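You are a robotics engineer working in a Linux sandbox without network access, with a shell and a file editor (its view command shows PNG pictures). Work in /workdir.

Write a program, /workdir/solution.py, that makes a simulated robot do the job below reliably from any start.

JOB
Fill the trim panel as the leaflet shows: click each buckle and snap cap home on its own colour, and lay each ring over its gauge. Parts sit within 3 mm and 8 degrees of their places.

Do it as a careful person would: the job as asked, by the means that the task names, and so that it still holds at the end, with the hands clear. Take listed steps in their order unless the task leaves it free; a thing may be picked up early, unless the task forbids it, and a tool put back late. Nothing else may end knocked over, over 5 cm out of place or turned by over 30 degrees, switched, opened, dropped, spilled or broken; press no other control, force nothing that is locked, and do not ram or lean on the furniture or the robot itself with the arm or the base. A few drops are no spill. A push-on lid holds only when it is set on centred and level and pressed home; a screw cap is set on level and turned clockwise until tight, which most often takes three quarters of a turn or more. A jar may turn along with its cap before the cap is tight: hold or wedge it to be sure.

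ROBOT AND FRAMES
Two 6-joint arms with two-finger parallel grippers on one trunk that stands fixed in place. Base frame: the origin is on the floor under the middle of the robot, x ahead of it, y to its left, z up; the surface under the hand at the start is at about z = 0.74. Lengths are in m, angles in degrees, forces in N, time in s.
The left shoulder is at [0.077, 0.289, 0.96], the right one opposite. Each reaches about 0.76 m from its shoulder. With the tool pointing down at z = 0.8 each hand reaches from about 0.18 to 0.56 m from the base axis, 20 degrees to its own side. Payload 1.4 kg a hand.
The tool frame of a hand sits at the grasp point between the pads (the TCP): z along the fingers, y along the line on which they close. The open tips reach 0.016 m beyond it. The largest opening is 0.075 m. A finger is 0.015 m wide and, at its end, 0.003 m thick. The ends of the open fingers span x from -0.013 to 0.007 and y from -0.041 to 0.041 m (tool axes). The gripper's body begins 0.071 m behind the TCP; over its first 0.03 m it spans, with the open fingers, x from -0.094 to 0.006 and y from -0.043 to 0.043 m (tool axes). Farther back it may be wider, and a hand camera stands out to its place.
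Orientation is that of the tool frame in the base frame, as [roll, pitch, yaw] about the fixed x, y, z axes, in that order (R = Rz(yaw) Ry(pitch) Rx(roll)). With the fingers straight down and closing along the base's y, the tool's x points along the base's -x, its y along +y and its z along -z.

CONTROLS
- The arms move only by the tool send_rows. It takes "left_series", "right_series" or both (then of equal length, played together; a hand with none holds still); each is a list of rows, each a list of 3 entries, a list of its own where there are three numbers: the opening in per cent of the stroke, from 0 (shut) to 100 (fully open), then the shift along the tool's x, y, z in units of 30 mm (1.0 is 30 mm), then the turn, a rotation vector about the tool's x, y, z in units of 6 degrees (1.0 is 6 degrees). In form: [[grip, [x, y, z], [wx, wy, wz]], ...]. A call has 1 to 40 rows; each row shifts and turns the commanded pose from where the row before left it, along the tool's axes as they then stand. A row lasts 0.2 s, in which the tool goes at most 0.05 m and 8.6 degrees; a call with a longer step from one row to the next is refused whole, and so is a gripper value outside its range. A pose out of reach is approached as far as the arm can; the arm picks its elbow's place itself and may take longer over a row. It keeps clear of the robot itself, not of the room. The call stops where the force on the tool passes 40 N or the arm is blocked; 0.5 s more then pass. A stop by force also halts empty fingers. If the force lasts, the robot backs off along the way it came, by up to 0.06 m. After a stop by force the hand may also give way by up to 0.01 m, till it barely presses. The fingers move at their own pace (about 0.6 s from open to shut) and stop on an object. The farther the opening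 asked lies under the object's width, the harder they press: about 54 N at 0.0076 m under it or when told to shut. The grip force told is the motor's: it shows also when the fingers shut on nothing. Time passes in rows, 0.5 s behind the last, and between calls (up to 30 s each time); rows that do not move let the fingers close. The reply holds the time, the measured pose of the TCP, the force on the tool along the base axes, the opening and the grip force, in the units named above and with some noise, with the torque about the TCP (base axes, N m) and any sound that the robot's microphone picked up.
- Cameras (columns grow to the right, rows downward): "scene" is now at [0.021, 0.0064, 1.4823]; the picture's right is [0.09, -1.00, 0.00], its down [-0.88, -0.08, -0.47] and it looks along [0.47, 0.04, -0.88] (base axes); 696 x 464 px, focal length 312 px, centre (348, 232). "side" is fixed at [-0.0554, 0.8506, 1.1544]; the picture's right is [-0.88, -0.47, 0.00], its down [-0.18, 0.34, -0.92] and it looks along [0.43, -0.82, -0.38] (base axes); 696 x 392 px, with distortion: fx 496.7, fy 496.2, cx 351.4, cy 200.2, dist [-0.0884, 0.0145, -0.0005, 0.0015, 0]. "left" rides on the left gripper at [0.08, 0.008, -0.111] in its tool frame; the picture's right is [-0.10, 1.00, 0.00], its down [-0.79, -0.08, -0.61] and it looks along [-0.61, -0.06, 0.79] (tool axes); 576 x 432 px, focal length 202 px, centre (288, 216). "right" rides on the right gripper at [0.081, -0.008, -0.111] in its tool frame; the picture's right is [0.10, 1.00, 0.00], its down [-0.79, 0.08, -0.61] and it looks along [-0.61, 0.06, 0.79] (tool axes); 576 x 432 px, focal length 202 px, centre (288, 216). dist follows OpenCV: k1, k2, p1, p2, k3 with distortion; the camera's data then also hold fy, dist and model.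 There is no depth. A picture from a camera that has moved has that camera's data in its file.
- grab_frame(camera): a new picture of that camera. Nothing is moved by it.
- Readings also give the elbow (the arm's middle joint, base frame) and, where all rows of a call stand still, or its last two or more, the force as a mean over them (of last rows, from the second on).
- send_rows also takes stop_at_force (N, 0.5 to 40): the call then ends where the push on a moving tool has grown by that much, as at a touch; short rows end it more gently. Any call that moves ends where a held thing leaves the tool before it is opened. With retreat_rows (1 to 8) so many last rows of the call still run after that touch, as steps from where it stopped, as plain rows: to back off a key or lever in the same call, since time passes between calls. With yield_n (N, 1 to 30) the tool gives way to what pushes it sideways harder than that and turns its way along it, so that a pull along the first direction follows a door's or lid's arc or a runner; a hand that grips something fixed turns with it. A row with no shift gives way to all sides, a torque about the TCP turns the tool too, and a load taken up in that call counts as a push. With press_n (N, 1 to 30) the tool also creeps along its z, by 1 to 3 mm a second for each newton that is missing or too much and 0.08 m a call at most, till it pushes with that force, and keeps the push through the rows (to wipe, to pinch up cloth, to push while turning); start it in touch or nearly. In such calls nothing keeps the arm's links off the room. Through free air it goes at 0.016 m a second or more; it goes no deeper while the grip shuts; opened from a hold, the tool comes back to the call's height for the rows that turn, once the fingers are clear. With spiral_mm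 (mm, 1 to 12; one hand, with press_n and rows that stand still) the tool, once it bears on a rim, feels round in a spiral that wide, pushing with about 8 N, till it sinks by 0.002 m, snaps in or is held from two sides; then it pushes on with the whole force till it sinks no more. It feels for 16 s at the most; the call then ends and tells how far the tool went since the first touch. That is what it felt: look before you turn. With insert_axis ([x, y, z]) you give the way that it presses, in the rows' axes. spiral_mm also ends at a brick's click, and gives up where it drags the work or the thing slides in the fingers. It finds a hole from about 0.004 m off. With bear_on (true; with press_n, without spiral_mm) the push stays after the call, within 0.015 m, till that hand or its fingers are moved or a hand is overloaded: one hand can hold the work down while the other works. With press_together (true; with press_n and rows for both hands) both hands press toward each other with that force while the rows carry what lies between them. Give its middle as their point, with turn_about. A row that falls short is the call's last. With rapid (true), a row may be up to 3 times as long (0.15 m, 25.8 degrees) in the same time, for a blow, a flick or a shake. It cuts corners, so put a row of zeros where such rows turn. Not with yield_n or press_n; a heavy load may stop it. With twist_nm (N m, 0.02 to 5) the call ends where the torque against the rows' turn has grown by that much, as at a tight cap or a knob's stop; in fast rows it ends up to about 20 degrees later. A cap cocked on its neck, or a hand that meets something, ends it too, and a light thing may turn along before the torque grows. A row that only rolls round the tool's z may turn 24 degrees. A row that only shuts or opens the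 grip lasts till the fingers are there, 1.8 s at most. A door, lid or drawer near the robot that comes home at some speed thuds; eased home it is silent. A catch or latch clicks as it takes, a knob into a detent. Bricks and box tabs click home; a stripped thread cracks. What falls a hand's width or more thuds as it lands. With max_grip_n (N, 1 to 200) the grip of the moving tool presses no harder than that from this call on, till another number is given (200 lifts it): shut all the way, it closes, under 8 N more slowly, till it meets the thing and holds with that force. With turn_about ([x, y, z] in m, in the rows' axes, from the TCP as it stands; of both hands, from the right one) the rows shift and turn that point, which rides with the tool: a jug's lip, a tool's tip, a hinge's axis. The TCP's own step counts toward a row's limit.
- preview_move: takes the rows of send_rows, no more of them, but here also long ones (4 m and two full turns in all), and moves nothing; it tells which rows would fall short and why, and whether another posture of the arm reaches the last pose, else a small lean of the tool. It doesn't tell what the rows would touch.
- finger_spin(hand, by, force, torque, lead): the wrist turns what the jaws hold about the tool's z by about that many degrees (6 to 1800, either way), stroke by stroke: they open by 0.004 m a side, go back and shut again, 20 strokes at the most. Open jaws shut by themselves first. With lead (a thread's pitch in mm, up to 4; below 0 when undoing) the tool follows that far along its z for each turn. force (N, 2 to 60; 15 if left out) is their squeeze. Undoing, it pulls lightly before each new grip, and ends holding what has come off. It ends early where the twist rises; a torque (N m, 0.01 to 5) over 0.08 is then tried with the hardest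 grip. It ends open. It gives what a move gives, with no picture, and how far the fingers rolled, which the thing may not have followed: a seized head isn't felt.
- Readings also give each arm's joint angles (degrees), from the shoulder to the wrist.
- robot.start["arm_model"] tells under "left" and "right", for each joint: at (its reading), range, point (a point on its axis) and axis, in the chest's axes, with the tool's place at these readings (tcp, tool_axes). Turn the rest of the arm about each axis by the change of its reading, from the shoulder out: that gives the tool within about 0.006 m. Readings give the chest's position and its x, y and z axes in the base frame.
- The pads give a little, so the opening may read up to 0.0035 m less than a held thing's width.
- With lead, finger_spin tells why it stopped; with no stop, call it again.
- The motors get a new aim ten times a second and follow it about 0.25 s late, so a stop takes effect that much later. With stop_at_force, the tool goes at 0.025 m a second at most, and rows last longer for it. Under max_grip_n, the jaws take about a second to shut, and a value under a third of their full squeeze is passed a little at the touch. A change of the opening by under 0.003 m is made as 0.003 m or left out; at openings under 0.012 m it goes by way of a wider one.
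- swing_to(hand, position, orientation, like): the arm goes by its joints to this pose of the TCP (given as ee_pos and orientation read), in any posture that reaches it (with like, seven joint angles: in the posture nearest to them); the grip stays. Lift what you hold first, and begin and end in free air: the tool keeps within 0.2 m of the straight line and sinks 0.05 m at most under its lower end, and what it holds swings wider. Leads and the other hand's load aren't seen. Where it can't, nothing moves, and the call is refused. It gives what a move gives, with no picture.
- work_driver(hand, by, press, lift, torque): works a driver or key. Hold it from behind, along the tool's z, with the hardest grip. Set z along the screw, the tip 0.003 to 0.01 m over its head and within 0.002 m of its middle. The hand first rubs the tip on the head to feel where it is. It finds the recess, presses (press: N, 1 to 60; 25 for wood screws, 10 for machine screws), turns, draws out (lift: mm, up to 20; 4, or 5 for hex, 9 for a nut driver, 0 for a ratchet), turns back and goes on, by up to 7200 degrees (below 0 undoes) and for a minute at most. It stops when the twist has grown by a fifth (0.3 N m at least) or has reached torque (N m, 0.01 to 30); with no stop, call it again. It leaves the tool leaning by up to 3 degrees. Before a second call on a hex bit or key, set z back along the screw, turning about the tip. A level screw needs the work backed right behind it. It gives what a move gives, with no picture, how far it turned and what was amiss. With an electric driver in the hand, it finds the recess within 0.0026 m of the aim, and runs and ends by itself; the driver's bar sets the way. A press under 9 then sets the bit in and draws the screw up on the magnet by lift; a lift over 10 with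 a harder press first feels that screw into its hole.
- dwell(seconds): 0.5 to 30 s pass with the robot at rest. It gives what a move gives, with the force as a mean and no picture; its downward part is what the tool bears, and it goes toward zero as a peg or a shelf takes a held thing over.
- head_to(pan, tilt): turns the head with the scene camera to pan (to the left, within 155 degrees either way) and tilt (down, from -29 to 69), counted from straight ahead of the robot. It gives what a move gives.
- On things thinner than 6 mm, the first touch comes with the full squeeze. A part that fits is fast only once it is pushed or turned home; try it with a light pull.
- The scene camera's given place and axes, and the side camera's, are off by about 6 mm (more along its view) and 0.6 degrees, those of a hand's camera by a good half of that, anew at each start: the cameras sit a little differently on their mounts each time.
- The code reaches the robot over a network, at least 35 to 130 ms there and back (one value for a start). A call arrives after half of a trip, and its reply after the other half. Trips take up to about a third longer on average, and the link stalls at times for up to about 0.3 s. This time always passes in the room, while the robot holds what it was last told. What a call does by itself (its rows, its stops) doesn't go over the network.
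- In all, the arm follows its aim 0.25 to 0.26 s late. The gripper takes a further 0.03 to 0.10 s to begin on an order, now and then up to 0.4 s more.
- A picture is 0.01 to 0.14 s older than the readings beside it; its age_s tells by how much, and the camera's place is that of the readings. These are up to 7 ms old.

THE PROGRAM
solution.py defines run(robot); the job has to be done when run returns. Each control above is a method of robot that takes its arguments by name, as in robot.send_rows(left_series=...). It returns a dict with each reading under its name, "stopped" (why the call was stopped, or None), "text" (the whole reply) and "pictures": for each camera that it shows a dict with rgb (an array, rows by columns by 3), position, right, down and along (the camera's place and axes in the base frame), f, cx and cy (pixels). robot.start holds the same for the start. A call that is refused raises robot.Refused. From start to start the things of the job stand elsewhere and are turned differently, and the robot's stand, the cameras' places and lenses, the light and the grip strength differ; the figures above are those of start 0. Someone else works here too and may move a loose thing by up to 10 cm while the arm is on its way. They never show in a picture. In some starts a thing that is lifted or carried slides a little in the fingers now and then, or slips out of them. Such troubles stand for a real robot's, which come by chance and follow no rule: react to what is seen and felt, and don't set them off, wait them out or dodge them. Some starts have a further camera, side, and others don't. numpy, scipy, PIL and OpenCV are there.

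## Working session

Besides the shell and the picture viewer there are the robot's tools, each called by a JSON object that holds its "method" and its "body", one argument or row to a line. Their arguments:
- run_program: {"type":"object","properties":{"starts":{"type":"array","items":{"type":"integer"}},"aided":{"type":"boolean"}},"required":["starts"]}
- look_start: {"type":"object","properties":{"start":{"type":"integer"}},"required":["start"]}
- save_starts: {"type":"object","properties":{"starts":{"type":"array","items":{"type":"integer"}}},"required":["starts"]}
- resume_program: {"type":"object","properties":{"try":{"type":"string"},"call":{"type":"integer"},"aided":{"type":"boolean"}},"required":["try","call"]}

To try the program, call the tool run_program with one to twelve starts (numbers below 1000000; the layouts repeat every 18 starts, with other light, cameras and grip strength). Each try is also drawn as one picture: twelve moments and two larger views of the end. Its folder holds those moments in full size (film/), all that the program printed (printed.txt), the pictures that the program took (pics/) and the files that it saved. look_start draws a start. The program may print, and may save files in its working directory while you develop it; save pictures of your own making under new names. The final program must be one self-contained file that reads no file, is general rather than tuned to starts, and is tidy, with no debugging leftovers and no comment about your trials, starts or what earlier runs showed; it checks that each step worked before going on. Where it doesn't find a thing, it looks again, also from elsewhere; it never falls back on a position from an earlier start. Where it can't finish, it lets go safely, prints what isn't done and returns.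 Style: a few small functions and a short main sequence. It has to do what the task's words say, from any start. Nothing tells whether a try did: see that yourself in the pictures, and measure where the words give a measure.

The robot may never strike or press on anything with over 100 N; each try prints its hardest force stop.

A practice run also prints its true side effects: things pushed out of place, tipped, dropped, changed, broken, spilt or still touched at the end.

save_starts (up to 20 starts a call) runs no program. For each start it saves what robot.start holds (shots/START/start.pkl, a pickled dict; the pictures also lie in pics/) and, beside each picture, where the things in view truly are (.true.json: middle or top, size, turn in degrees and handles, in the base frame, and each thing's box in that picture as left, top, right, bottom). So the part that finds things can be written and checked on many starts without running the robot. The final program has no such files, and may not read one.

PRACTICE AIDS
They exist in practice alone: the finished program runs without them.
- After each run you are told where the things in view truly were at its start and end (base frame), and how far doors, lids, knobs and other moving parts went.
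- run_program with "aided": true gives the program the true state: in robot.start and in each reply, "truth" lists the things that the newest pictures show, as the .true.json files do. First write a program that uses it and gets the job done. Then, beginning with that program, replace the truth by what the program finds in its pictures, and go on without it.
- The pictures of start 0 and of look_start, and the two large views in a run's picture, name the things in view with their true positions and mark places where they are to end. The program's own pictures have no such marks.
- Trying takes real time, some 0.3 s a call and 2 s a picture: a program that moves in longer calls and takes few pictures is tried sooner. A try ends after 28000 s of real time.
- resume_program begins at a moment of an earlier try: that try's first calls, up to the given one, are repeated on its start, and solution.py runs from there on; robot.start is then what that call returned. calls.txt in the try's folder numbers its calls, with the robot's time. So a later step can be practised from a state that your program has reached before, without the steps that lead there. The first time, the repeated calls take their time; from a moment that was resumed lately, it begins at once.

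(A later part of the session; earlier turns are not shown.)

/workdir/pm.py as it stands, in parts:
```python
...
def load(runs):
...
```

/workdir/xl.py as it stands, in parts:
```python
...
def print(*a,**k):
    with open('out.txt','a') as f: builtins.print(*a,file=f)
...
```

```bash
cd /workdir && ls runs/056_start2028 runs/056_start2028/film; python3 -c "
from PIL import Image; import glob
for f in sorted(glob.glob('runs/056_start2028/film/*'))+['runs/056_start2028/film.png']:
    try: print(f, Image.open(f).size)
    except Exception as e: print(f,'-')
"; for s in $(seq 2028 2039); do cat runs/056_start$s/printed.txt; done
```

```text
runs/056_start2028:
calls.txt
film
film.png
pics
printed.txt
solution.py

runs/056_start2028/film:
00_0s.png
01_47s.png
02_119s.png
03_188s.png
04_271s.png
05_389s.png
06_572s.png
07_654s.png
08_774s.png
09_886s.png
10_1118s.png
11_1199s.png
runs/056_start2028/film/00_0s.png (640, 400)
runs/056_start2028/film/01_47s.png (640, 400)
runs/056_start2028/film/02_119s.png (640, 400)
runs/056_start2028/film/03_188s.png (640, 400)
runs/056_start2028/film/04_271s.png (640, 400)
runs/056_start2028/film/05_389s.png (640, 400)
runs/056_start2028/film/06_572s.png (640, 400)
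runs/056_start2028/film/07_654s.png (640, 400)
runs/056_start2028/film/08_774s.png (640, 400)
runs/056_start2028/film/09_886s.png (640, 400)
runs/056_start2028/film/10_1118s.png (640, 400)
runs/056_start2028/film/11_1199s.png (640, 400)
runs/056_start2028/film.png (1280, 1000)
All parts are in their places.
All parts are in their places.
All parts are in their places.
All parts are in their places.
All parts are in their places.
All parts are in their places.
All parts are in their places.
All parts are in their places.
All parts are in their places.
All parts are in their places.
All parts are in their places.
All parts are in their places.
```

View /workdir/runs/056_start2028/film.png

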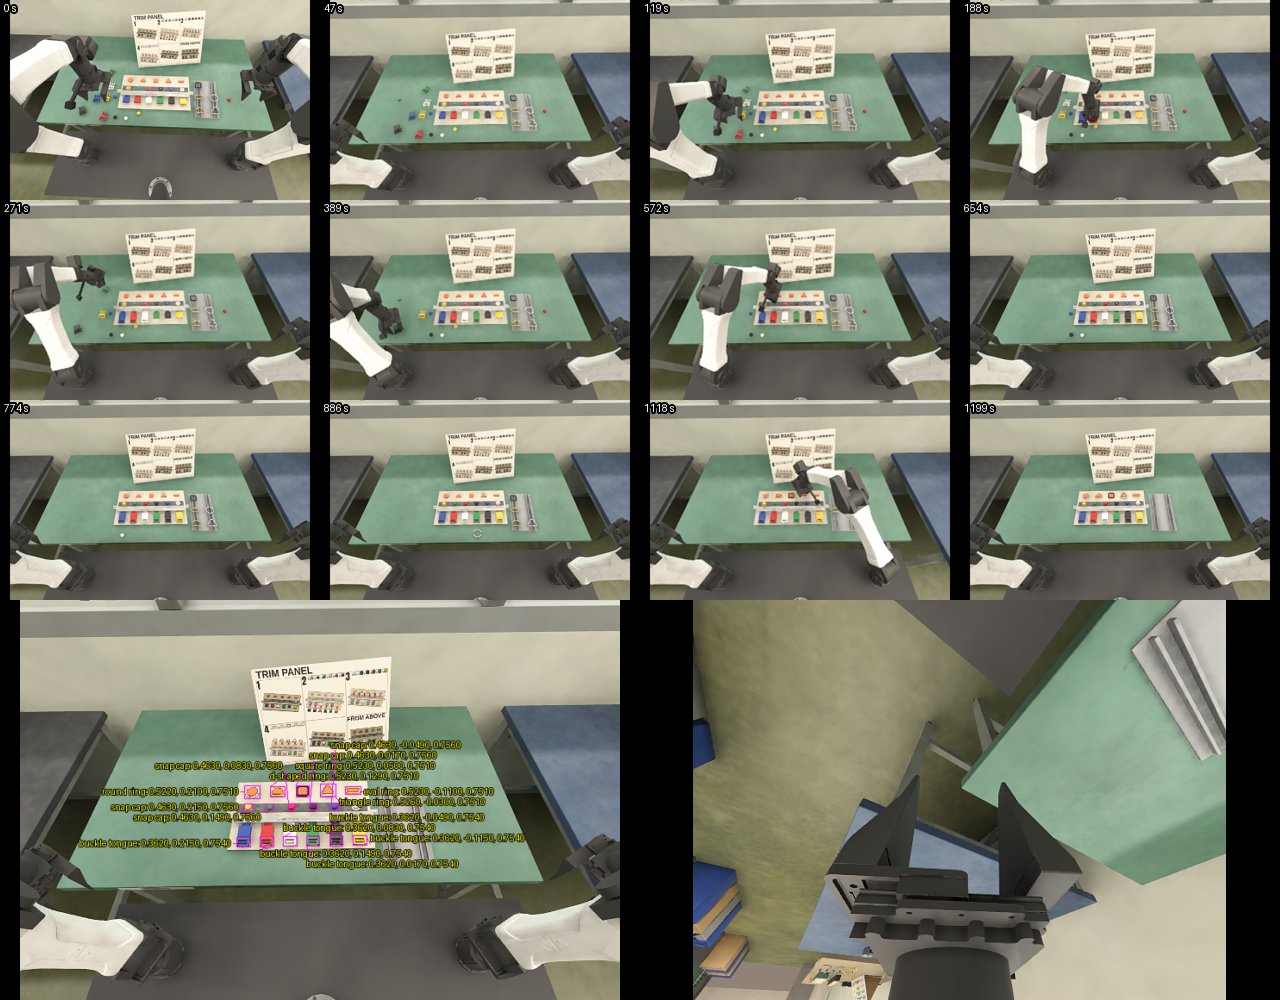

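```bash
cd /workdir && cat g2.py; head -30 runs/056_start2028/calls.txt | cut -c1-260; ls runs/056_start2028/pics | head; ls runs/056_start2028/pics | wc -l; cat runs/056_start2028/pics/$(ls runs/056_start2028/pics | grep json | tail -1)
```

```text
import sys,glob,cv2,numpy as np,os
run=sys.argv[1]; want=eval(sys.argv[2])
calls=[l.split() for l in open(run+'/calls.txt')]
grabs=[int(c[0]) for c in calls if 'grab_frame' in c]
fs=sorted(glob.glob(run+'/pics/*.png'),key=lambda f:int(os.path.basename(f).split('_')[0]))[4:]
ims=[]
for g,f in zip(grabs,fs):
    if g in want and 'scene' not in f:
        im=cv2.imread(f)[20:260,168:408]; im=cv2.resize(im,(360,360),interpolation=cv2.INTER_CUBIC); cv2.putText(im,'%d %s'%(g,os.path.basename(f)),(4,18),0,.5,(255,0,0),2); ims.append(im)
ims=ims[:15]; ims+=[ims[0]*0]*(-len(ims)%5); cv2.imwrite('v/a.png',np.vstack([np.hstack(ims[i:i+5]) for i in range(0,len(ims),5)]))
1 3.6 s send_rows
2 6.3 s send_rows
3 7.5 s head_to
4 7.6 s grab_frame
5 14.3 s send_rows
6 14.4 s grab_frame
7 16.3 s send_rows
8 16.4 s grab_frame
9 18.9 s send_rows
10 19.0 s grab_frame
11 21.9 s send_rows
12 22.0 s grab_frame
13 23.6 s send_rows
14 27.6 s send_rows
15 33.8 s send_rows
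16 33.9 s grab_frame
17 35.9 s send_rows
18 36.0 s grab_frame
19 38.4 s send_rows
20 38.5 s grab_frame
21 40.6 s send_rows
22 40.7 s grab_frame
23 42.5 s send_rows
24 47.1 s send_rows
25 48.2 s head_to
26 48.4 s grab_frame
27 52.8 s swing_to
28 56.6 s send_rows
29 58.0 s send_rows
30 58.1 s grab_frame
000_left.json
000_left.png
000_right.json
000_right.png
000_scene.json
000_scene.png
000_side.json
000_side.png
005_scene.json
005_scene.png
316
{"position": [0.415, -0.1112, 0.8871], "right": [-0.0738, 0.9973, 0.008], "down": [0.3765, 0.0204, 0.9262], "along": [0.9234, 0.0715, -0.377], "f": 201.9, "cx": 288.0, "cy": 216.0, "age_s": 0.043}
```

```bash
cd /workdir && sed -n 700,1272p solution.py
```

```text
    def park(self):
        parked = PARKED * (self.outward, 1, 1, 1, 1, 1)
        if norm(self.q - parked) > 5:
            self.lift(CARRY_Z + 25)
            self.go(parked, 8)
        self.adrift = True

    def grip(self, opening):
        self.opening = min(opening, 75)
        return self.send([self.aim], 2)

    def holding(self):
        return self.held is not None and self.width > 10

    def landing(self, frame, goal):
        """The readings that bring this frame of the tool onto the goal by the shoulder and the wrist alone."""
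        q, joints, ways = self.q.copy(), [1, 3, 4, 5], [0, 1, 2, 5]
        for _ in range(3):
            J = derivative(lambda x: self.pose(x) @ frame, q)
            q[joints] += solve(J[np.ix_(ways, joints)], untwist(inv(self.pose(q) @ frame) @ goal)[ways])
        return q

    def relax(self):
        """Aim at where the joints are, so that their friction holds them there."""
        return self.send([self.q + lead(self.q, np.zeros(6))])

    def rise(self, z):
        """Up by the shoulder, against its friction, till the fingertips are at the height z or a little above."""
        for more in (1.0, 1.2, 1.4, 1.7):
            if self.height() < z:
                q, step = self.q + lead(self.q, np.zeros(6)), self.raised(self.q, z + 1.5) - self.q
                self.send([self.q + step + lead(self.q, step) * np.where(SHOULDER, more, 1)] * 3 + [q + step])

    def lower(self, z):
        """Down by the shoulder, slowly, till the fingertips are at the height z or rest on something."""
        rest = self.q + lead(self.q, np.zeros(6))
        for _ in range(7):
            q, before = self.q, self.height()
            if before < z + 0.6:
                break
            step = (self.raised(q, z + 0.3 * max(0, before - z - 3)) - q)[1]
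            friction = lead(q, SHOULDER)[1]
            aim = max(q[1] + step + friction, self.aim[1] + 0.15)
            free = self.send([np.where(SHOULDER, a, rest) for a in np.linspace(aim - step, aim, int(step / 0.4) + 2)[1:]])
            due = before - self.height(np.where(SHOULDER, self.q, q))
            if not free or aim - self.q[1] > friction + 0.6 or (due > 1.2 and before - self.height() < 0.3 * due):
                break

    def steer(self, frame, goal, tolerance, floor):
        """Turn the wrist so that the shoulder alone can lower the frame onto the goal, the fingertips staying above
        the height floor. The wrist's joints stick, so it is jogged by short pulses. Tells whether it was there already."""
        for count in range(9):
            way = (self.landing(frame, goal) - self.q) * WRIST_JOINTS
            way *= abs(way) * (0, 0, 0, 4.4, 3.1, 0.6) > tolerance
            if not way.any():
                break
            self.rise(floor + self.height() - self.height(self.q + way))
            rest = np.where(WRIST_JOINTS, self.q, self.aim) if count else self.q + lead(self.q, np.zeros(6))
            self.send([rest + np.sign(way) * (1.1 + 0.05 * count) + np.clip(2.6 * way, -3.3, 3.3), rest + way])
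        return count == 0

    def settle(self, frame, goal, tolerance, deeper=0):
        """Lower the frame onto the goal, or so much deeper to be sure of a touch, and keep it lined up."""
        for count in range(3):
            self.lower(self.height(self.landing(frame, goal)) - deeper)
            if count == 2 or self.steer(frame, goal, tolerance, self.height() - 1.2):
                break

    def give(self, q, force):
        """How far the soft joints give when the fingertips push with this force."""
        J = derivative(lambda x: self.pose(x) @ shift(*TIP), q)[:3]
        return np.degrees(J.T @ self.pose(q)[:3, :3].T @ force) / STIFFNESS

    def press(self, direction, forces):
        """Push with growing force till something clicks home. Tells whether it did."""
        for force in forces:
            if not self.clicked:
                self.send([self.q + self.give(self.q, force * np.array(direction))], 3)
        self.relax()
        return self.clicked

    def rub(self, push, force):
        """Push down lightly and circle with up to this force, so that a part drops where it fits."""
        turns = np.radians(np.arange(0, 1080, 72))
        sizes = force * np.r_[np.linspace(0.5, 1, len(turns) - 1), 0]
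        return self.send([self.q + self.give(self.q, (size * np.cos(a), size * np.sin(a), -push)) + lead(self.q, SHOULDER)
                          for a, size in zip(turns, sizes)])

    def slide(self, T, force, sway=0.0):
        """Move the tool straight to the pose T, pushing with this force and swaying to both sides with that one."""
        start = self.pose()
        path = [self.joints(between(start, T, share)) for share in np.linspace(0, 1, int(norm((T - start)[:3, 3]) / 3) + 2)]
        forces = force + np.outer(np.sin((np.arange(len(path)) + 0.5) * np.pi / 2), (0, sway, 0))
        return self.send([q + self.give(q, f) + lead(q, (path[-1] - path[0]) / 4) for q, f in zip(path, forces)])

    def look(self):
        picture = self.robot.grab_frame(camera=self.side)["pictures"][self.side]
        q = backward(inv(shift(*ARM_BASE[self.side])) @ camera_pose(picture) @ inv(self.given_mount))
        view = View(picture, self.pose(q) @ self.mount())
        view.q = q
        return view

    def cover(self, view):
        """Leave the gripper out of a view."""
        for line in finger_lines(self.width):
            view.hide(apply(inv(self.mount()), line), 3)
        view.hidden[280:, 130:460] = 1
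        return view

    def learn(self, view, model, placed, slack, enough):
        """Lay the model, expected at placed(state) before the camera but for the doubt slack, on the picture's edges.
        Gives the share of edges that agree, and corrects the state if that is enough."""
        J = derivative(placed, self.state)
        pose, told, share = align(view, model, placed(self.state), J @ self.cov @ J.T + slack)
        if share > enough:
            state = self.state
            for _ in range(3):
                J = derivative(placed, state)
                cov = J @ self.cov @ J.T + slack
                state = self.state + self.cov @ J.T @ solve(cov + 1e-6 * np.eye(6), untwist(
                    inv(placed(state)) @ pose) + J @ (state - self.state))
            gain = self.cov @ J.T @ solve(np.eye(6) + told @ cov, told)
            self.state, self.cov = state, self.cov - gain @ J @ self.cov
            view.pose = self.pose(view.q) @ self.mount()
        return share

    def sight_panel(self, view, enough):
        self.learn(view, PANEL, lambda state: inv(self.pose(view.q, state) @ self.mount(state)), EXACT, enough)

    def expect(self, slack):
        """Begin to follow a thing whose pose is known but for this doubt."""
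        self.state, self.cov = np.r_[self.state[:24], np.zeros(6)], block_diag(self.cov[:24, :24], slack)

    def sight(self, view, model, T, enough):
        """Where the thing that was expected at T lies by all views so far, or None if too little of it shows in this one."""
        share = self.learn(view, model, lambda state: inv(self.pose(view.q, state) @ self.mount(state)) @ T @ twist(state[24:]),
                           NEARLY, enough)
        return level(T @ twist(self.state[24:]), T[2, 3]) if share > enough else None


def steps(start, end, pace):
    count = int(max(abs((end - start) * (1.5, 1.5, 1, 0.7, 0.7, 0.7))) / pace) + 1
    return list(np.linspace(start, end, count + 1)[1:])


# ---------------------------------------------------------------- the work place

TABLE = (-228, 280, -640, 640)
HEAD_POSES = (0, 58), (12, 54), (-12, 62), (-20, 52), (20, 60)


class Cell:
    """The robot, the panel and the parts."""

    def __init__(self, robot):
        self.robot, self.hands = robot, [Hand(robot, "left"), Hand(robot, "right")]
        self.parts = [*map(Tongue, SOCKETS), *map(Cap, STUDS), *map(Ring, GAUGES)]
        self.panel = self.scene = None

    def park(self, but=None):
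        for hand in self.hands:
            if hand is not but:
                hand.park()

    def survey(self, number=0):
        """Look at the table with the head camera, the arms out of the way. Tells whether the panel showed."""
        self.park()
        for pan, tilt in np.roll(HEAD_POSES, -number, axis=0).tolist():
            self.robot.head_to(pan=pan, tilt=tilt)
            picture = self.robot.grab_frame(camera="scene")["pictures"]["scene"]
            panel = find_panel(picture)
            if panel is not None:
                self.panel, self.scene = panel, View(picture, inv(panel) @ camera_pose(picture))
                return True
        return False

    def calibrate(self, hand):
        """Look at the fingers and the panel from several sides, to learn where the hand truly is."""
        hand.base = inv(level(self.panel, 740 - TABLE_Z)) @ hand.base
        for x, y, z, turn, tilt in ((-60, 60, 115, 0, 15), (-100, 0, 60, 20, 8), (25, 130, 55, -20, 38), (-125, 140, 45, 10, 0)):
            hand.go(hand.joints(hand.poised(shift(x, y * hand.outward, z), tilt, turn * hand.outward)))
            view = hand.look()
            hand.learn(view, finger_model(hand.width), lambda state: inv(hand.mount(state)), EXACT, 0.55)
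            hand.sight_panel(hand.cover(view), 0.55)
        hand.park()

    def look(self, hand, part):
        """A view from the hand, placed by the panel where that shows. The parts in place are left out of it."""
        view = hand.cover(hand.look())
        for other in self.parts:
            if other.done and other is not part:
                view.hide(apply(inv(view.pose) @ other.goal, other.hull), 1)
        hidden = view.hidden.copy()
        view.hide(apply(inv(view.pose) @ (part.pose if hand.held is None else hand.pose() @ hand.held), part.hull), 4)
        hand.sight_panel(view, 0.3)
        view.hidden = hidden
        return view

    def may_lie(self, part, x, y):
        """Whether the part may be at these places: off the sockets, the studs, the fitted parts and its mirages."""
        spots = [(*other.goal[:2, 3], other.radius) for other in self.parts if other.done] + part.mirages
        spots += [(a + ahead, b, 22) for a, b in SOCKETS.values() for ahead in (16, 36)] + [(a, b, 9) for a, b in STUDS.values()]
        return np.all([np.hypot(x - a, y - b) > radius for a, b, radius in spots], axis=0)

    def candidates(self, view, part, region, step):
        """Poses at which the part may be in this view, with their scores, the likeliest first."""
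        flats = {z: Map(view, region, z + 0.6 * part.height, step) for z in part.levels}
        found = [(score, shift(z=z) @ T) for z, flat in flats.items()
                 for score, T in flat.matches(part, self.may_lie(part, flat.x, flat.y), z == 0)]
        return sorted((f for f in found if f[0] > 0.15), key=lambda f: -f[0])

    def room(self, part, points):
        """How far these points of the table are from its edge and from all things but this part."""
        flat = Map(self.scene, TABLE, TABLE_Z, 3)
        own = np.hypot(flat.x - part.pose[0, 3], flat.y - part.pose[1, 3]) < part.radius + 12
        free = ((flat.like["table"] > 0.5) | own) & (depth_in_panel(flat.x, flat.y) < 0)
        room = 3 * cv2.distanceTransform(cv2.medianBlur(free.astype(np.uint8), 3), cv2.DIST_L2, 5)
        return sample(room, (points - TABLE[::2])[..., ::-1] / 3, cv2.INTER_LINEAR)

    def rests(self, part):
        """Poses across the table at which the part could be put down, and how cramped each is."""
        points = np.mgrid[-420:421:20, -197:100:6][::-1].transpose(1, 2, 0)
        spare = self.room(part, points) - part.radius
        cramped = (np.maximum(0, 26 - spare) / 5) ** 2 + 30 * (spare < 10) + abs(points[..., 0] + 160) / 100
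        turns = [spin(z=turn) for turn in range(-90, min(91, part.period - 90), 15)]
        poses = [shift(*row[i], TABLE_Z) @ turn for row, i in zip(points, cramped.argmin(1)) for turn in turns]
        return np.array(poses), np.repeat(cramped.min(1), len(turns))


# ---------------------------------------------------------------- planning

Move = namedtuple("Move", "cost hand grasp start end final")
RELAY_COST = 6


def holds(hand, part, places, room=None):
    """The strain of holding the part, by place, by turn that leaves it the same, and by grasp. On the table, the open
    fingers are to keep off the panel, and off other things if room tells how far those are."""
    tools, widths, awkward = map(np.array, zip(*part.grasps))
    tools = places[:, None, None] @ part.alike[:, None] @ tools
    corners = np.array([[(x, side * (w / 2 + 12), 10.5, 1) for x in (-10.5, 7) for side in (-1, 1)] for w in widths])
    points = (corners @ tools.swapaxes(-1, -2))[..., :2]
    blocked = np.clip(depth_in_panel(points[..., 0], points[..., 1]).max(-1) + 4, 0, 12) ** 2 / 2
    if room:
        blocked += np.maximum(0, 7 - room(part, points[0].reshape(len(part.alike), -1, 2)).reshape(*blocked.shape, 4)).max(-1) * 2
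    return hand.strain(tools) + awkward + blocked * (places[:, None, None, 2, 3] < -4)


def plan(cell, part):
    """The easiest next move of the part: to its goal, or to a rest from which it can be brought there better."""
    rests, cramped = cell.rests(part)
    ends, moves = np.array([part.goal, *rests]), []
    put = np.array([holds(hand, part, ends) for hand in cell.hands])
    put[:, 0] = np.maximum(put[:, 0], [holds(hand, part, (part.goal @ part.entry)[None])[0] for hand in cell.hands])
    put[:, 0] += [(max(0, np.degrees(np.arccos(-grasp.tool[2, 2])) - part.steep) / 4) ** 2 for grasp in part.grasps]
    least = put.min(2)
    onward = np.r_[0, (least[:, 1:] + least[:, :1]).min((0, 2)) + cramped + RELAY_COST]
    for i, hand in enumerate(cell.hands):
        take = holds(hand, part, part.pose[None], cell.room)[0]
        total = take.min(0) + least[i] + onward[:, None]
        end, k = np.unravel_index(total.argmin(), total.shape)
        too_far = take.min() > TOO_HARD / (1 + part.misses) and hand.distance(part.pose) > 600
        start = None if too_far else part.pose @ part.alike[take[:, k].argmin()]
        moves.append(Move(total.min(), hand, part.grasps[k], start, ends[end] @ part.alike[put[i, end, :, k].argmin()], end == 0))
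    return min(moves, key=lambda move: move.cost)


# ---------------------------------------------------------------- skills

def loosely(part, mm, degrees, dz=0.5, tilt=0.3):
    """The doubt about a part that lies on a known level."""
    return doubt(mm, mm, dz, tilt, tilt, degrees if part.period > 15 else 0.01)


def locate(cell, part):
    """Find the part with the head camera, then from nearby with a hand's. Tells whether it was found.
    After misses it looks from other sides, and in the end a fainter likeness will do."""
    found = cell.candidates(cell.scene, part, TABLE, 2)
    part.pose = found[0][1] if found and part.misses % 4 < 3 else part.goal
    hand, (x, y) = min(cell.hands, key=lambda hand: hand.distance(part.pose)), part.pose[:2, 3]
    back = spin(z=hand.bearing(part.pose))[:2, 0] * max(min(50, x - hand.origin()[0, 3] - 240), hand.distance(part.pose) - 600)
    hand.opening = 75
    hand.hover(hand.poised(shift(*(x, y) - back, 50), 12, (0, 15, -15)[part.misses % 3]), 55)
    view, seen = cell.look(hand, part), []
    for score, T in cell.candidates(view, part, (x - 150, x + 150, y - 150, y + 150), 1.5)[:4]:
        pose, _, share = align(view, part.model, inv(view.pose) @ T, loosely(part, 4, 6, 2))
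        pose = level(view.pose @ pose, T[2, 3])
        if score + share / part.clarity > (1.12 if part.misses < 3 else 1.0) and cell.may_lie(part, *pose[:2, 3]):
            seen.append((score + share, pose))
    hand.expect(loosely(part, 3, 3))
    pose = hand.sight(view, part.model, max(seen, key=lambda s: s[0])[1], 0.4 * part.clarity) if seen else None
    if pose is None:
        part.mirages, part.misses = part.mirages[-4:] + [(x, y, 15)] * (part.pose is not part.goal), part.misses + 1
    else:
        part.pose = pose
    if isinstance(part, Ring) and norm((part.pose - part.goal)[:2, 3]) < 20:
        seat_ring(cell, hand, part)
    return (pose is not None or part.ajar) and not part.done


def reach(cell, hand, part, tool):
    """Bring the tool over its place on the part, by sight, first from high up. Tells whether the part is still there."""
    hand.expect(loosely(part, 3, 4, 3, 5) if part.ajar else loosely(part, 3, 3))
    expected, top, enough = part.pose, part.pose[2, 3] + part.height, (0.4 if part.ajar else 0.48) * part.clarity
    part.ajar = False
    for count in range(4):
        if count < 2 and not hand.hover(part.pose @ tool, top + (45, 10)[count]):
            return False
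        pose = hand.sight(cell.look(hand, part), part.model, expected, 0.7 * enough if count else enough)
        if pose is None:
            return False
        part.pose = pose
        if count and hand.steer(inv(tool), pose, 1.0, top + 2):
            break
    return True


def close_on(hand, pose, tool):
    """Shut the fingers on a part at this pose; the tool was meant to be at this place on it."""
    hand.grip(0)
    astray = untwist(inv(tool) @ inv(pose) @ hand.pose())
    hand.held = hand.taken = twist(astray * (-1, 0, -1, 0, -1, 0)) @ inv(tool)
    hand.slips = [np.zeros(6)]


def pick(cell, hand, part, grasp):
    """Take the part. Tells whether it is in the hand."""
    touch = part.tip < 0 and part.pose[2, 3] < RAIL_Z - 1
    tool = shift(z=-part.tip * touch) @ grasp.tool
    hand.opening = min(75, grasp.width + 15 + 16 * hand.sweep(part.pose @ tool))
    if not reach(cell, hand, part, tool):
        return False
    hand.settle(inv(tool), part.pose, 1.0, 3 * touch)
    close_on(hand, part.pose, tool)
    if abs(hand.width - grasp.width + 1) > 3:
        let_go(hand)
    return hand.held is not None


def let_go(hand):
    if hand.held is not None:
        hand.relax()
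        hand.grip(max(hand.width + 14, 35))
        hand.held = None
        hand.lift(CARRY_Z)


def pusher(hand, part, angle):
    """The tool's pose from which the shut fingertips move the part this way, counted outwards from the arm's bearing.
    The hand lies on its side, as it reaches farther so. It pulls with a finger's back and pushes aside with its edge."""
    pull = angle > 150
    turn = hand.outward * (angle - (180 if pull else 90))
    axes = spin(z=hand.bearing(part.pose) + turn)
    behind = (part.outline @ (inv(axes) @ part.pose)[1, :2] * -hand.outward).max() + part.wire / 2 + 5
    x, y = (part.hook, 6) if pull else (5, -behind)
    tips = shift(*part.pose[:3, 3] + apply(axes, (x, y * hand.outward, part.height - 1)))
    return hand.poised(tips, 42, turn, 90 * hand.outward)


def drag(cell, hand, part):
    """Move a part that lies too far for a grasp along the first leg of a free way towards the arm."""
    angles = np.r_[90:130:5, 160:201:10]
    tools = np.array([pusher(hand, part, angle) for angle in angles])
    ways = np.array([spin(z=hand.bearing(part.pose) + hand.outward * angle)[:2, 0] for angle in angles])
    firsts = [(i, length) for i in range(len(angles)) for length in (20, 30, 45, 60, 80, 120, 180, 240)]
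    legs = np.array([[(ways[i] * length, way * pull) for way in ways[-5::2] for pull in (0, 40, 80)] for i, length in firsts])
    lines = part.pose[:2, 3] + np.clip(np.linspace((0, -1), (2, 1), 29), 0, 1) @ legs.reshape(-1, 2, 2)
    room, far = cell.room(part, lines), norm(lines[:, [14, -1]] - hand.origin()[:2, 3], axis=2)
    tight = (np.minimum(room[:, :1], part.radius + 8) - np.where(room > 2, room, -20)).clip(0).max(1)
    cost = (np.maximum(far, 660) @ (0.2, 1) + 3 * tight).reshape(len(firsts), -1).min(1)
    i, length = firsts[np.argmin(cost + [hand.strain(tools[i]) + 0.04 * length + 10 * (angles[i] < 150) for i, length in firsts])]
    hand.opening = 0
    if reach(cell, hand, part, inv(part.pose) @ tools[i]):
        hand.lower(part.pose[2, 3] + 3)
        hand.slide(shift(*ways[i] * (min(length, 90) + 5)) @ hand.pose(), (0, 0, -0.5))
    hand.lift(CARRY_Z)


def put_down(cell, hand, part, rest=None):
    """Set the part on the table: at this rest, or else at the easiest one."""
    if rest is None:
        rests, cramped = cell.rests(part)
        rests = rests[:, None] @ part.alike
        cost = hand.strain(rests @ inv(hand.held)) + cramped[:, None] + norm(rests - hand.pose(), axis=(2, 3)) / 100
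        rest = rests[np.unravel_index(cost.argmin(), cost.shape)]
    for _ in range(2):
        if hand.holding() and hand.hover(rest @ inv(hand.taken), TABLE_Z + 16):
            hand.steer(hand.held, rest, 2.5, TABLE_Z + 8)
            hand.lower(TABLE_Z - 5)
            break
    let_go(hand)


def inspect_hold(cell, hand, part):
    """See how the part sits in the fingers now. One odd view is outvoted by the two before it."""
    view, slack = cell.look(hand, part), doubt(2, 0.7, 1, 1, part.lean / 3.5, 3 if part.period > 15 else 0.01)
    pose, _, share = align(view, part.held_model, inv(hand.mount()) @ hand.taken, slack)
    if share > 0.5 * part.clarity:
        hand.slips.append(untwist(inv(hand.taken) @ hand.mount() @ pose))
    hand.held = hand.taken @ twist(np.median(hand.slips[-3:], axis=0))


def off_goal(hand, goal):
    return untwist(inv(goal) @ hand.pose() @ hand.held)


def line_up(cell, hand, part, entry, tolerance):
    """Carry the part over its entry and line it up, by sight, first from high up. Tells whether it is there, and level."""
    for count in range(6):
        tool = entry @ inv(hand.taken @ level(inv(hand.taken) @ hand.held, 0))
        z = hand.height(hand.joints(tool)) + 10
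        if count < 2 and not hand.hover(tool, z + (35, 0)[count]):
            return False
        inspect_hold(cell, hand, part)
        if not hand.holding() or (count and norm(off_goal(hand, entry)[3:5]) > part.lean):
            return False
        if count and hand.steer(hand.held, entry, tolerance, z - 4):
            break
    return True


def in_socket(hand, goal):
    return all(abs(off_goal(hand, goal)[:3] + (10, 0, 0)) < (15, 6, 6))


def click_buckle(cell, hand, part, goal):
    """Slide the tongue in, swaying and with its prongs raised, and push it home. If it jams, a new grip takes the
    strain off it; if that doesn't help, it is drawn out. Tells whether it stays in its socket."""
    if not in_socket(hand, goal):
        if not line_up(cell, hand, part, goal @ part.entry, 0.6):
            return False
        hand.settle(hand.held, goal @ part.entry, 0.6)
    for push in (1.2, 2.0):
        if off_goal(hand, goal)[0] < -7:
            hand.slide(goal @ shift(x=-6) @ spin(y=-1.1) @ inv(hand.held), (push, 0, -0.5), 2.2)
    for forces in ((17, 22, 25, 30), (20, 25, 30, 35)):
        if all(abs(off_goal(hand, goal)[:3] + (2, 0, 0)) < (7, 3.5, 4)) and not hand.clicked:
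            if not hand.press((1, 0, -0.08), forces):
                hand.grip(hand.width + 6)
                hand.grip(0)
    for pull in (0.5, 2, 5):
        if not hand.clicked and in_socket(hand, goal):
            hand.slide(goal @ shift(x=-33) @ inv(hand.held), (-pull, 0, 0), pull / 2)
    return hand.clicked or in_socket(hand, goal)


def snap_cap(cell, hand, part, goal):
    """Set the cap on its stud and push it home. If the fingertips come to a stop first, take it higher up."""
    if not line_up(cell, hand, part, goal @ part.entry, 0.4):
        return False
    hand.lower(goal[2, 3] + part.tip - 2)
    if off_goal(hand, goal)[2] > 3.3:
        hand.rub(2, 2)
    pose = hand.pose() @ hand.held
    if off_goal(hand, goal)[2] < 3.3 and not hand.press((0, 0, -1), (11, 16, 22)):
        hand.grip(hand.width + 10)
        if not hand.clicked:
            hand.rise(goal[2, 3] + part.tip + 0.5)
            close_on(hand, pose, inv(hand.taken))
            hand.press((0, 0, -1), (16, 22, 28))
    return hand.clicked


def lay_ring(cell, hand, part, goal):
    """Lower the ring over its gauge till the fingertips are on the panel."""
    if not line_up(cell, hand, part, goal @ part.entry, 0.4):
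        return False
    hand.lower(-3)
    if hand.height() > 1.5:
        hand.rub(1.5, 2)
    return hand.height() < 7.5 and norm(off_goal(hand, goal)[:2]) < 7


def ring_pose(view, part):
    """How a ring lies at its gauge: at its goal if it is flat round it, else caught on its top. None if it doesn't show."""
    gauge, fits = inv(view.pose) @ part.goal, []
    for seat in [np.eye(4), *part.perches]:
        slack = loosely(part, 1.2, 4, 0.4, 1.5) if seat[2, 3] else loosely(part, 1, 2.8, 0.4, 0.5)
        score, (pose, _, share) = refine(view, part.laid_model, gauge @ seat, gauge @ seat, inv(slack))
        sharp = sharpness(view, part.laid_model, pose)
        fits.append((score + 0.35 * sharp, share + sharp / 2, view.pose @ pose if seat[2, 3] else part.goal))
    red, green, _ = sample(view.image, view.pixels(apply(gauge, part.gauge_top))[None])[0].T
    orange = red / (green + 1)
    covered = np.mean(orange < min(1.24, 0.92 * np.median(orange))) > 0.04
    _, likeness, pose = max(fits[int(covered):], key=lambda fit: fit[0])
    return pose if likeness > 0.82 else None


def nudge(cell, hand, part):
    """With the shut fingertips inside a ring that is caught on top of its gauge, push its raised side off."""
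    off = (part.pose - part.goal)[:2, 3]
    tips = part.goal @ shift(*off / 2, GAUGE_Z)
    way = -off / 2 - off / norm(off) * ((part.outline @ spin(z=heading(part.pose))[:2, :2].T @ -off).max() / norm(off) - 1)
    tool, hand.opening = hand.poised(tips, 15, way=way), 0
    if hand.hover(tool, 20):
        cell.look(hand, part)
        hand.steer(inv(tool) @ tips, tips, 1.0, 15)
        hand.lower(GAUGE_Z + 0.5)
        hand.slide(shift(*way) @ tool, (0, 0, 0))
    hand.lift(CARRY_Z)
    hand.grip(75)


def seat_ring(cell, hand, part):
    """Look whether the ring lies flat round its gauge, and nudge it till it does."""
    for count in range(6):
        hand.lift(65)
        pose = ring_pose(cell.look(hand, part), part)
        part.done, part.ajar = pose is part.goal, pose is not None and pose is not part.goal
        if not part.ajar:
            return
        part.pose = level(pose, 0)
        if count < 5:
            nudge(cell, hand, part)


# ---------------------------------------------------------------- the job

FITTING = {Tongue: click_buckle, Cap: snap_cap, Ring: lay_ring}


def fit(cell, hand, part, goal):
    """Put the held part in its place and let go of it there."""
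    hand.clicked = False
    for _ in range(3):
        if hand.holding() and FITTING[type(part)](cell, hand, part, goal):
            part.pose = level(hand.pose() @ hand.held, 0)
            let_go(hand)
            part.done, part.ajar = hand.clicked, not hand.clicked
    if isinstance(part, Ring) and not hand.holding():
        let_go(hand)
        seat_ring(cell, hand, part)


def advance(cell, part):
    """Bring the part one move nearer to its place, and leave the hand empty."""
    move = plan(cell, part)
    hand = move.hand
    cell.park(but=hand)
    if move.start is None:
        return drag(cell, hand, part)
    part.pose = move.start
    try:
        if not pick(cell, hand, part, move.grasp):
            part.misses += 1
        elif move.final:
            fit(cell, hand, part, move.end)
    finally:
        if hand.held is not None:
            put_down(cell, hand, part, None if move.final else move.end)


def work_on(cell, part, tries):
    for number in range(tries):
        with suppress(cell.robot.Refused, LinAlgError):
            if not part.done and cell.survey(number // 2) and (part.ajar or locate(cell, part)):
                advance(cell, part)


def run(robot):
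    cell = Cell(robot)
    if cell.survey():
        for hand in cell.hands:
            cell.calibrate(hand)
        for kind in (Tongue, Cap, Ring):
            for tries in (6, 10):
                for part in cell.parts:
                    if isinstance(part, kind):
                        work_on(cell, part, tries)
    cell.park()
    missing = [part.name for part in cell.parts if not part.done]
    print("Not done: " + ", ".join(missing) if missing else "All parts are in their places.")
```

```bash
cd /workdir && cat > g9.py <<'E'
import sys,glob,json,cv2,numpy as np,os
blue={2028:(.463,-.049),2029:(.613,-.149),2030:(.513,-.049),2031:(.613,-.049),2032:(.563,.001),2033:(.513,-.049),2034:(.463,-.049),2035:(.563,-.199),2036:(.463,-.149),2037:(.513,-.099),2038:(.513,-.049),2039:(.563,-.149)}
ims=[]
for s,(x,y) in blue.items():
    fs=sorted(glob.glob(f'runs/056_start{s}/pics/*.json'),key=lambda f:int(os.path.basename(f).split('_')[0]))
    P=np.array([x,y-.033,.756]); best=None
    for f in fs[-14:]:
        if 'scene' in f or 'side' in f: continue
        c=json.load(open(f)); d=P-c['position']; v=np.array([c['right'],c['down'],c['along']])@d
        if v[2]<.03: continue
        u=c['f']*v[:2]/v[2]+(c['cx'],c['cy'])
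        cost=np.linalg.norm(d)+(.1 if u[1]>215 else 0)
        if 60<u[0]<516 and 40<u[1]<300 and (best is None or cost<best[0]): best=(cost,f,u)
    _,f,u=best
    im=cv2.imread(f[:-4]+'png'); im=cv2.getRectSubPix(im,(220,160),tuple(map(float,u))); im=cv2.resize(im,(440,320),interpolation=cv2.INTER_CUBIC)
    cv2.putText(im,'%d %s'%(s,os.path.basename(f)[:-5]),(4,18),0,.6,(255,0,0),2); ims.append(im)
cv2.imwrite('v/a.png',np.vstack([np.hstack(ims[i:i+3]) for i in range(0,12,3)]))
E
python3 g9.py; for s in $(seq 2028 2039); do echo $s $(awk '{$1="";$2="";$3=""; print}' runs/056_start$s/calls.txt | sort | uniq -c | tr '\n' ';'); done
```

```text
2028 154 grab_frame; 20 head_to; 590 send_rows; 21 swing_to;
2029 221 grab_frame; 28 head_to; 877 send_rows; 31 swing_to;
2030 172 grab_frame; 22 head_to; 654 send_rows; 25 swing_to;
2031 214 grab_frame; 28 head_to; 880 send_rows; 34 swing_to;
2032 194 grab_frame; 23 head_to; 775 send_rows; 29 swing_to;
2033 162 grab_frame; 21 head_to; 623 send_rows; 24 swing_to;
2034 168 grab_frame; 21 head_to; 657 send_rows; 25 swing_to;
2035 198 grab_frame; 26 head_to; 796 send_rows; 30 swing_to;
2036 165 grab_frame; 21 head_to; 614 send_rows; 21 swing_to;
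2037 184 grab_frame; 22 head_to; 725 send_rows; 26 swing_to;
2038 173 grab_frame; 22 head_to; 684 send_rows; 26 swing_to;
2039 190 grab_frame; 24 head_to; 730 send_rows; 29 swing_to;
```

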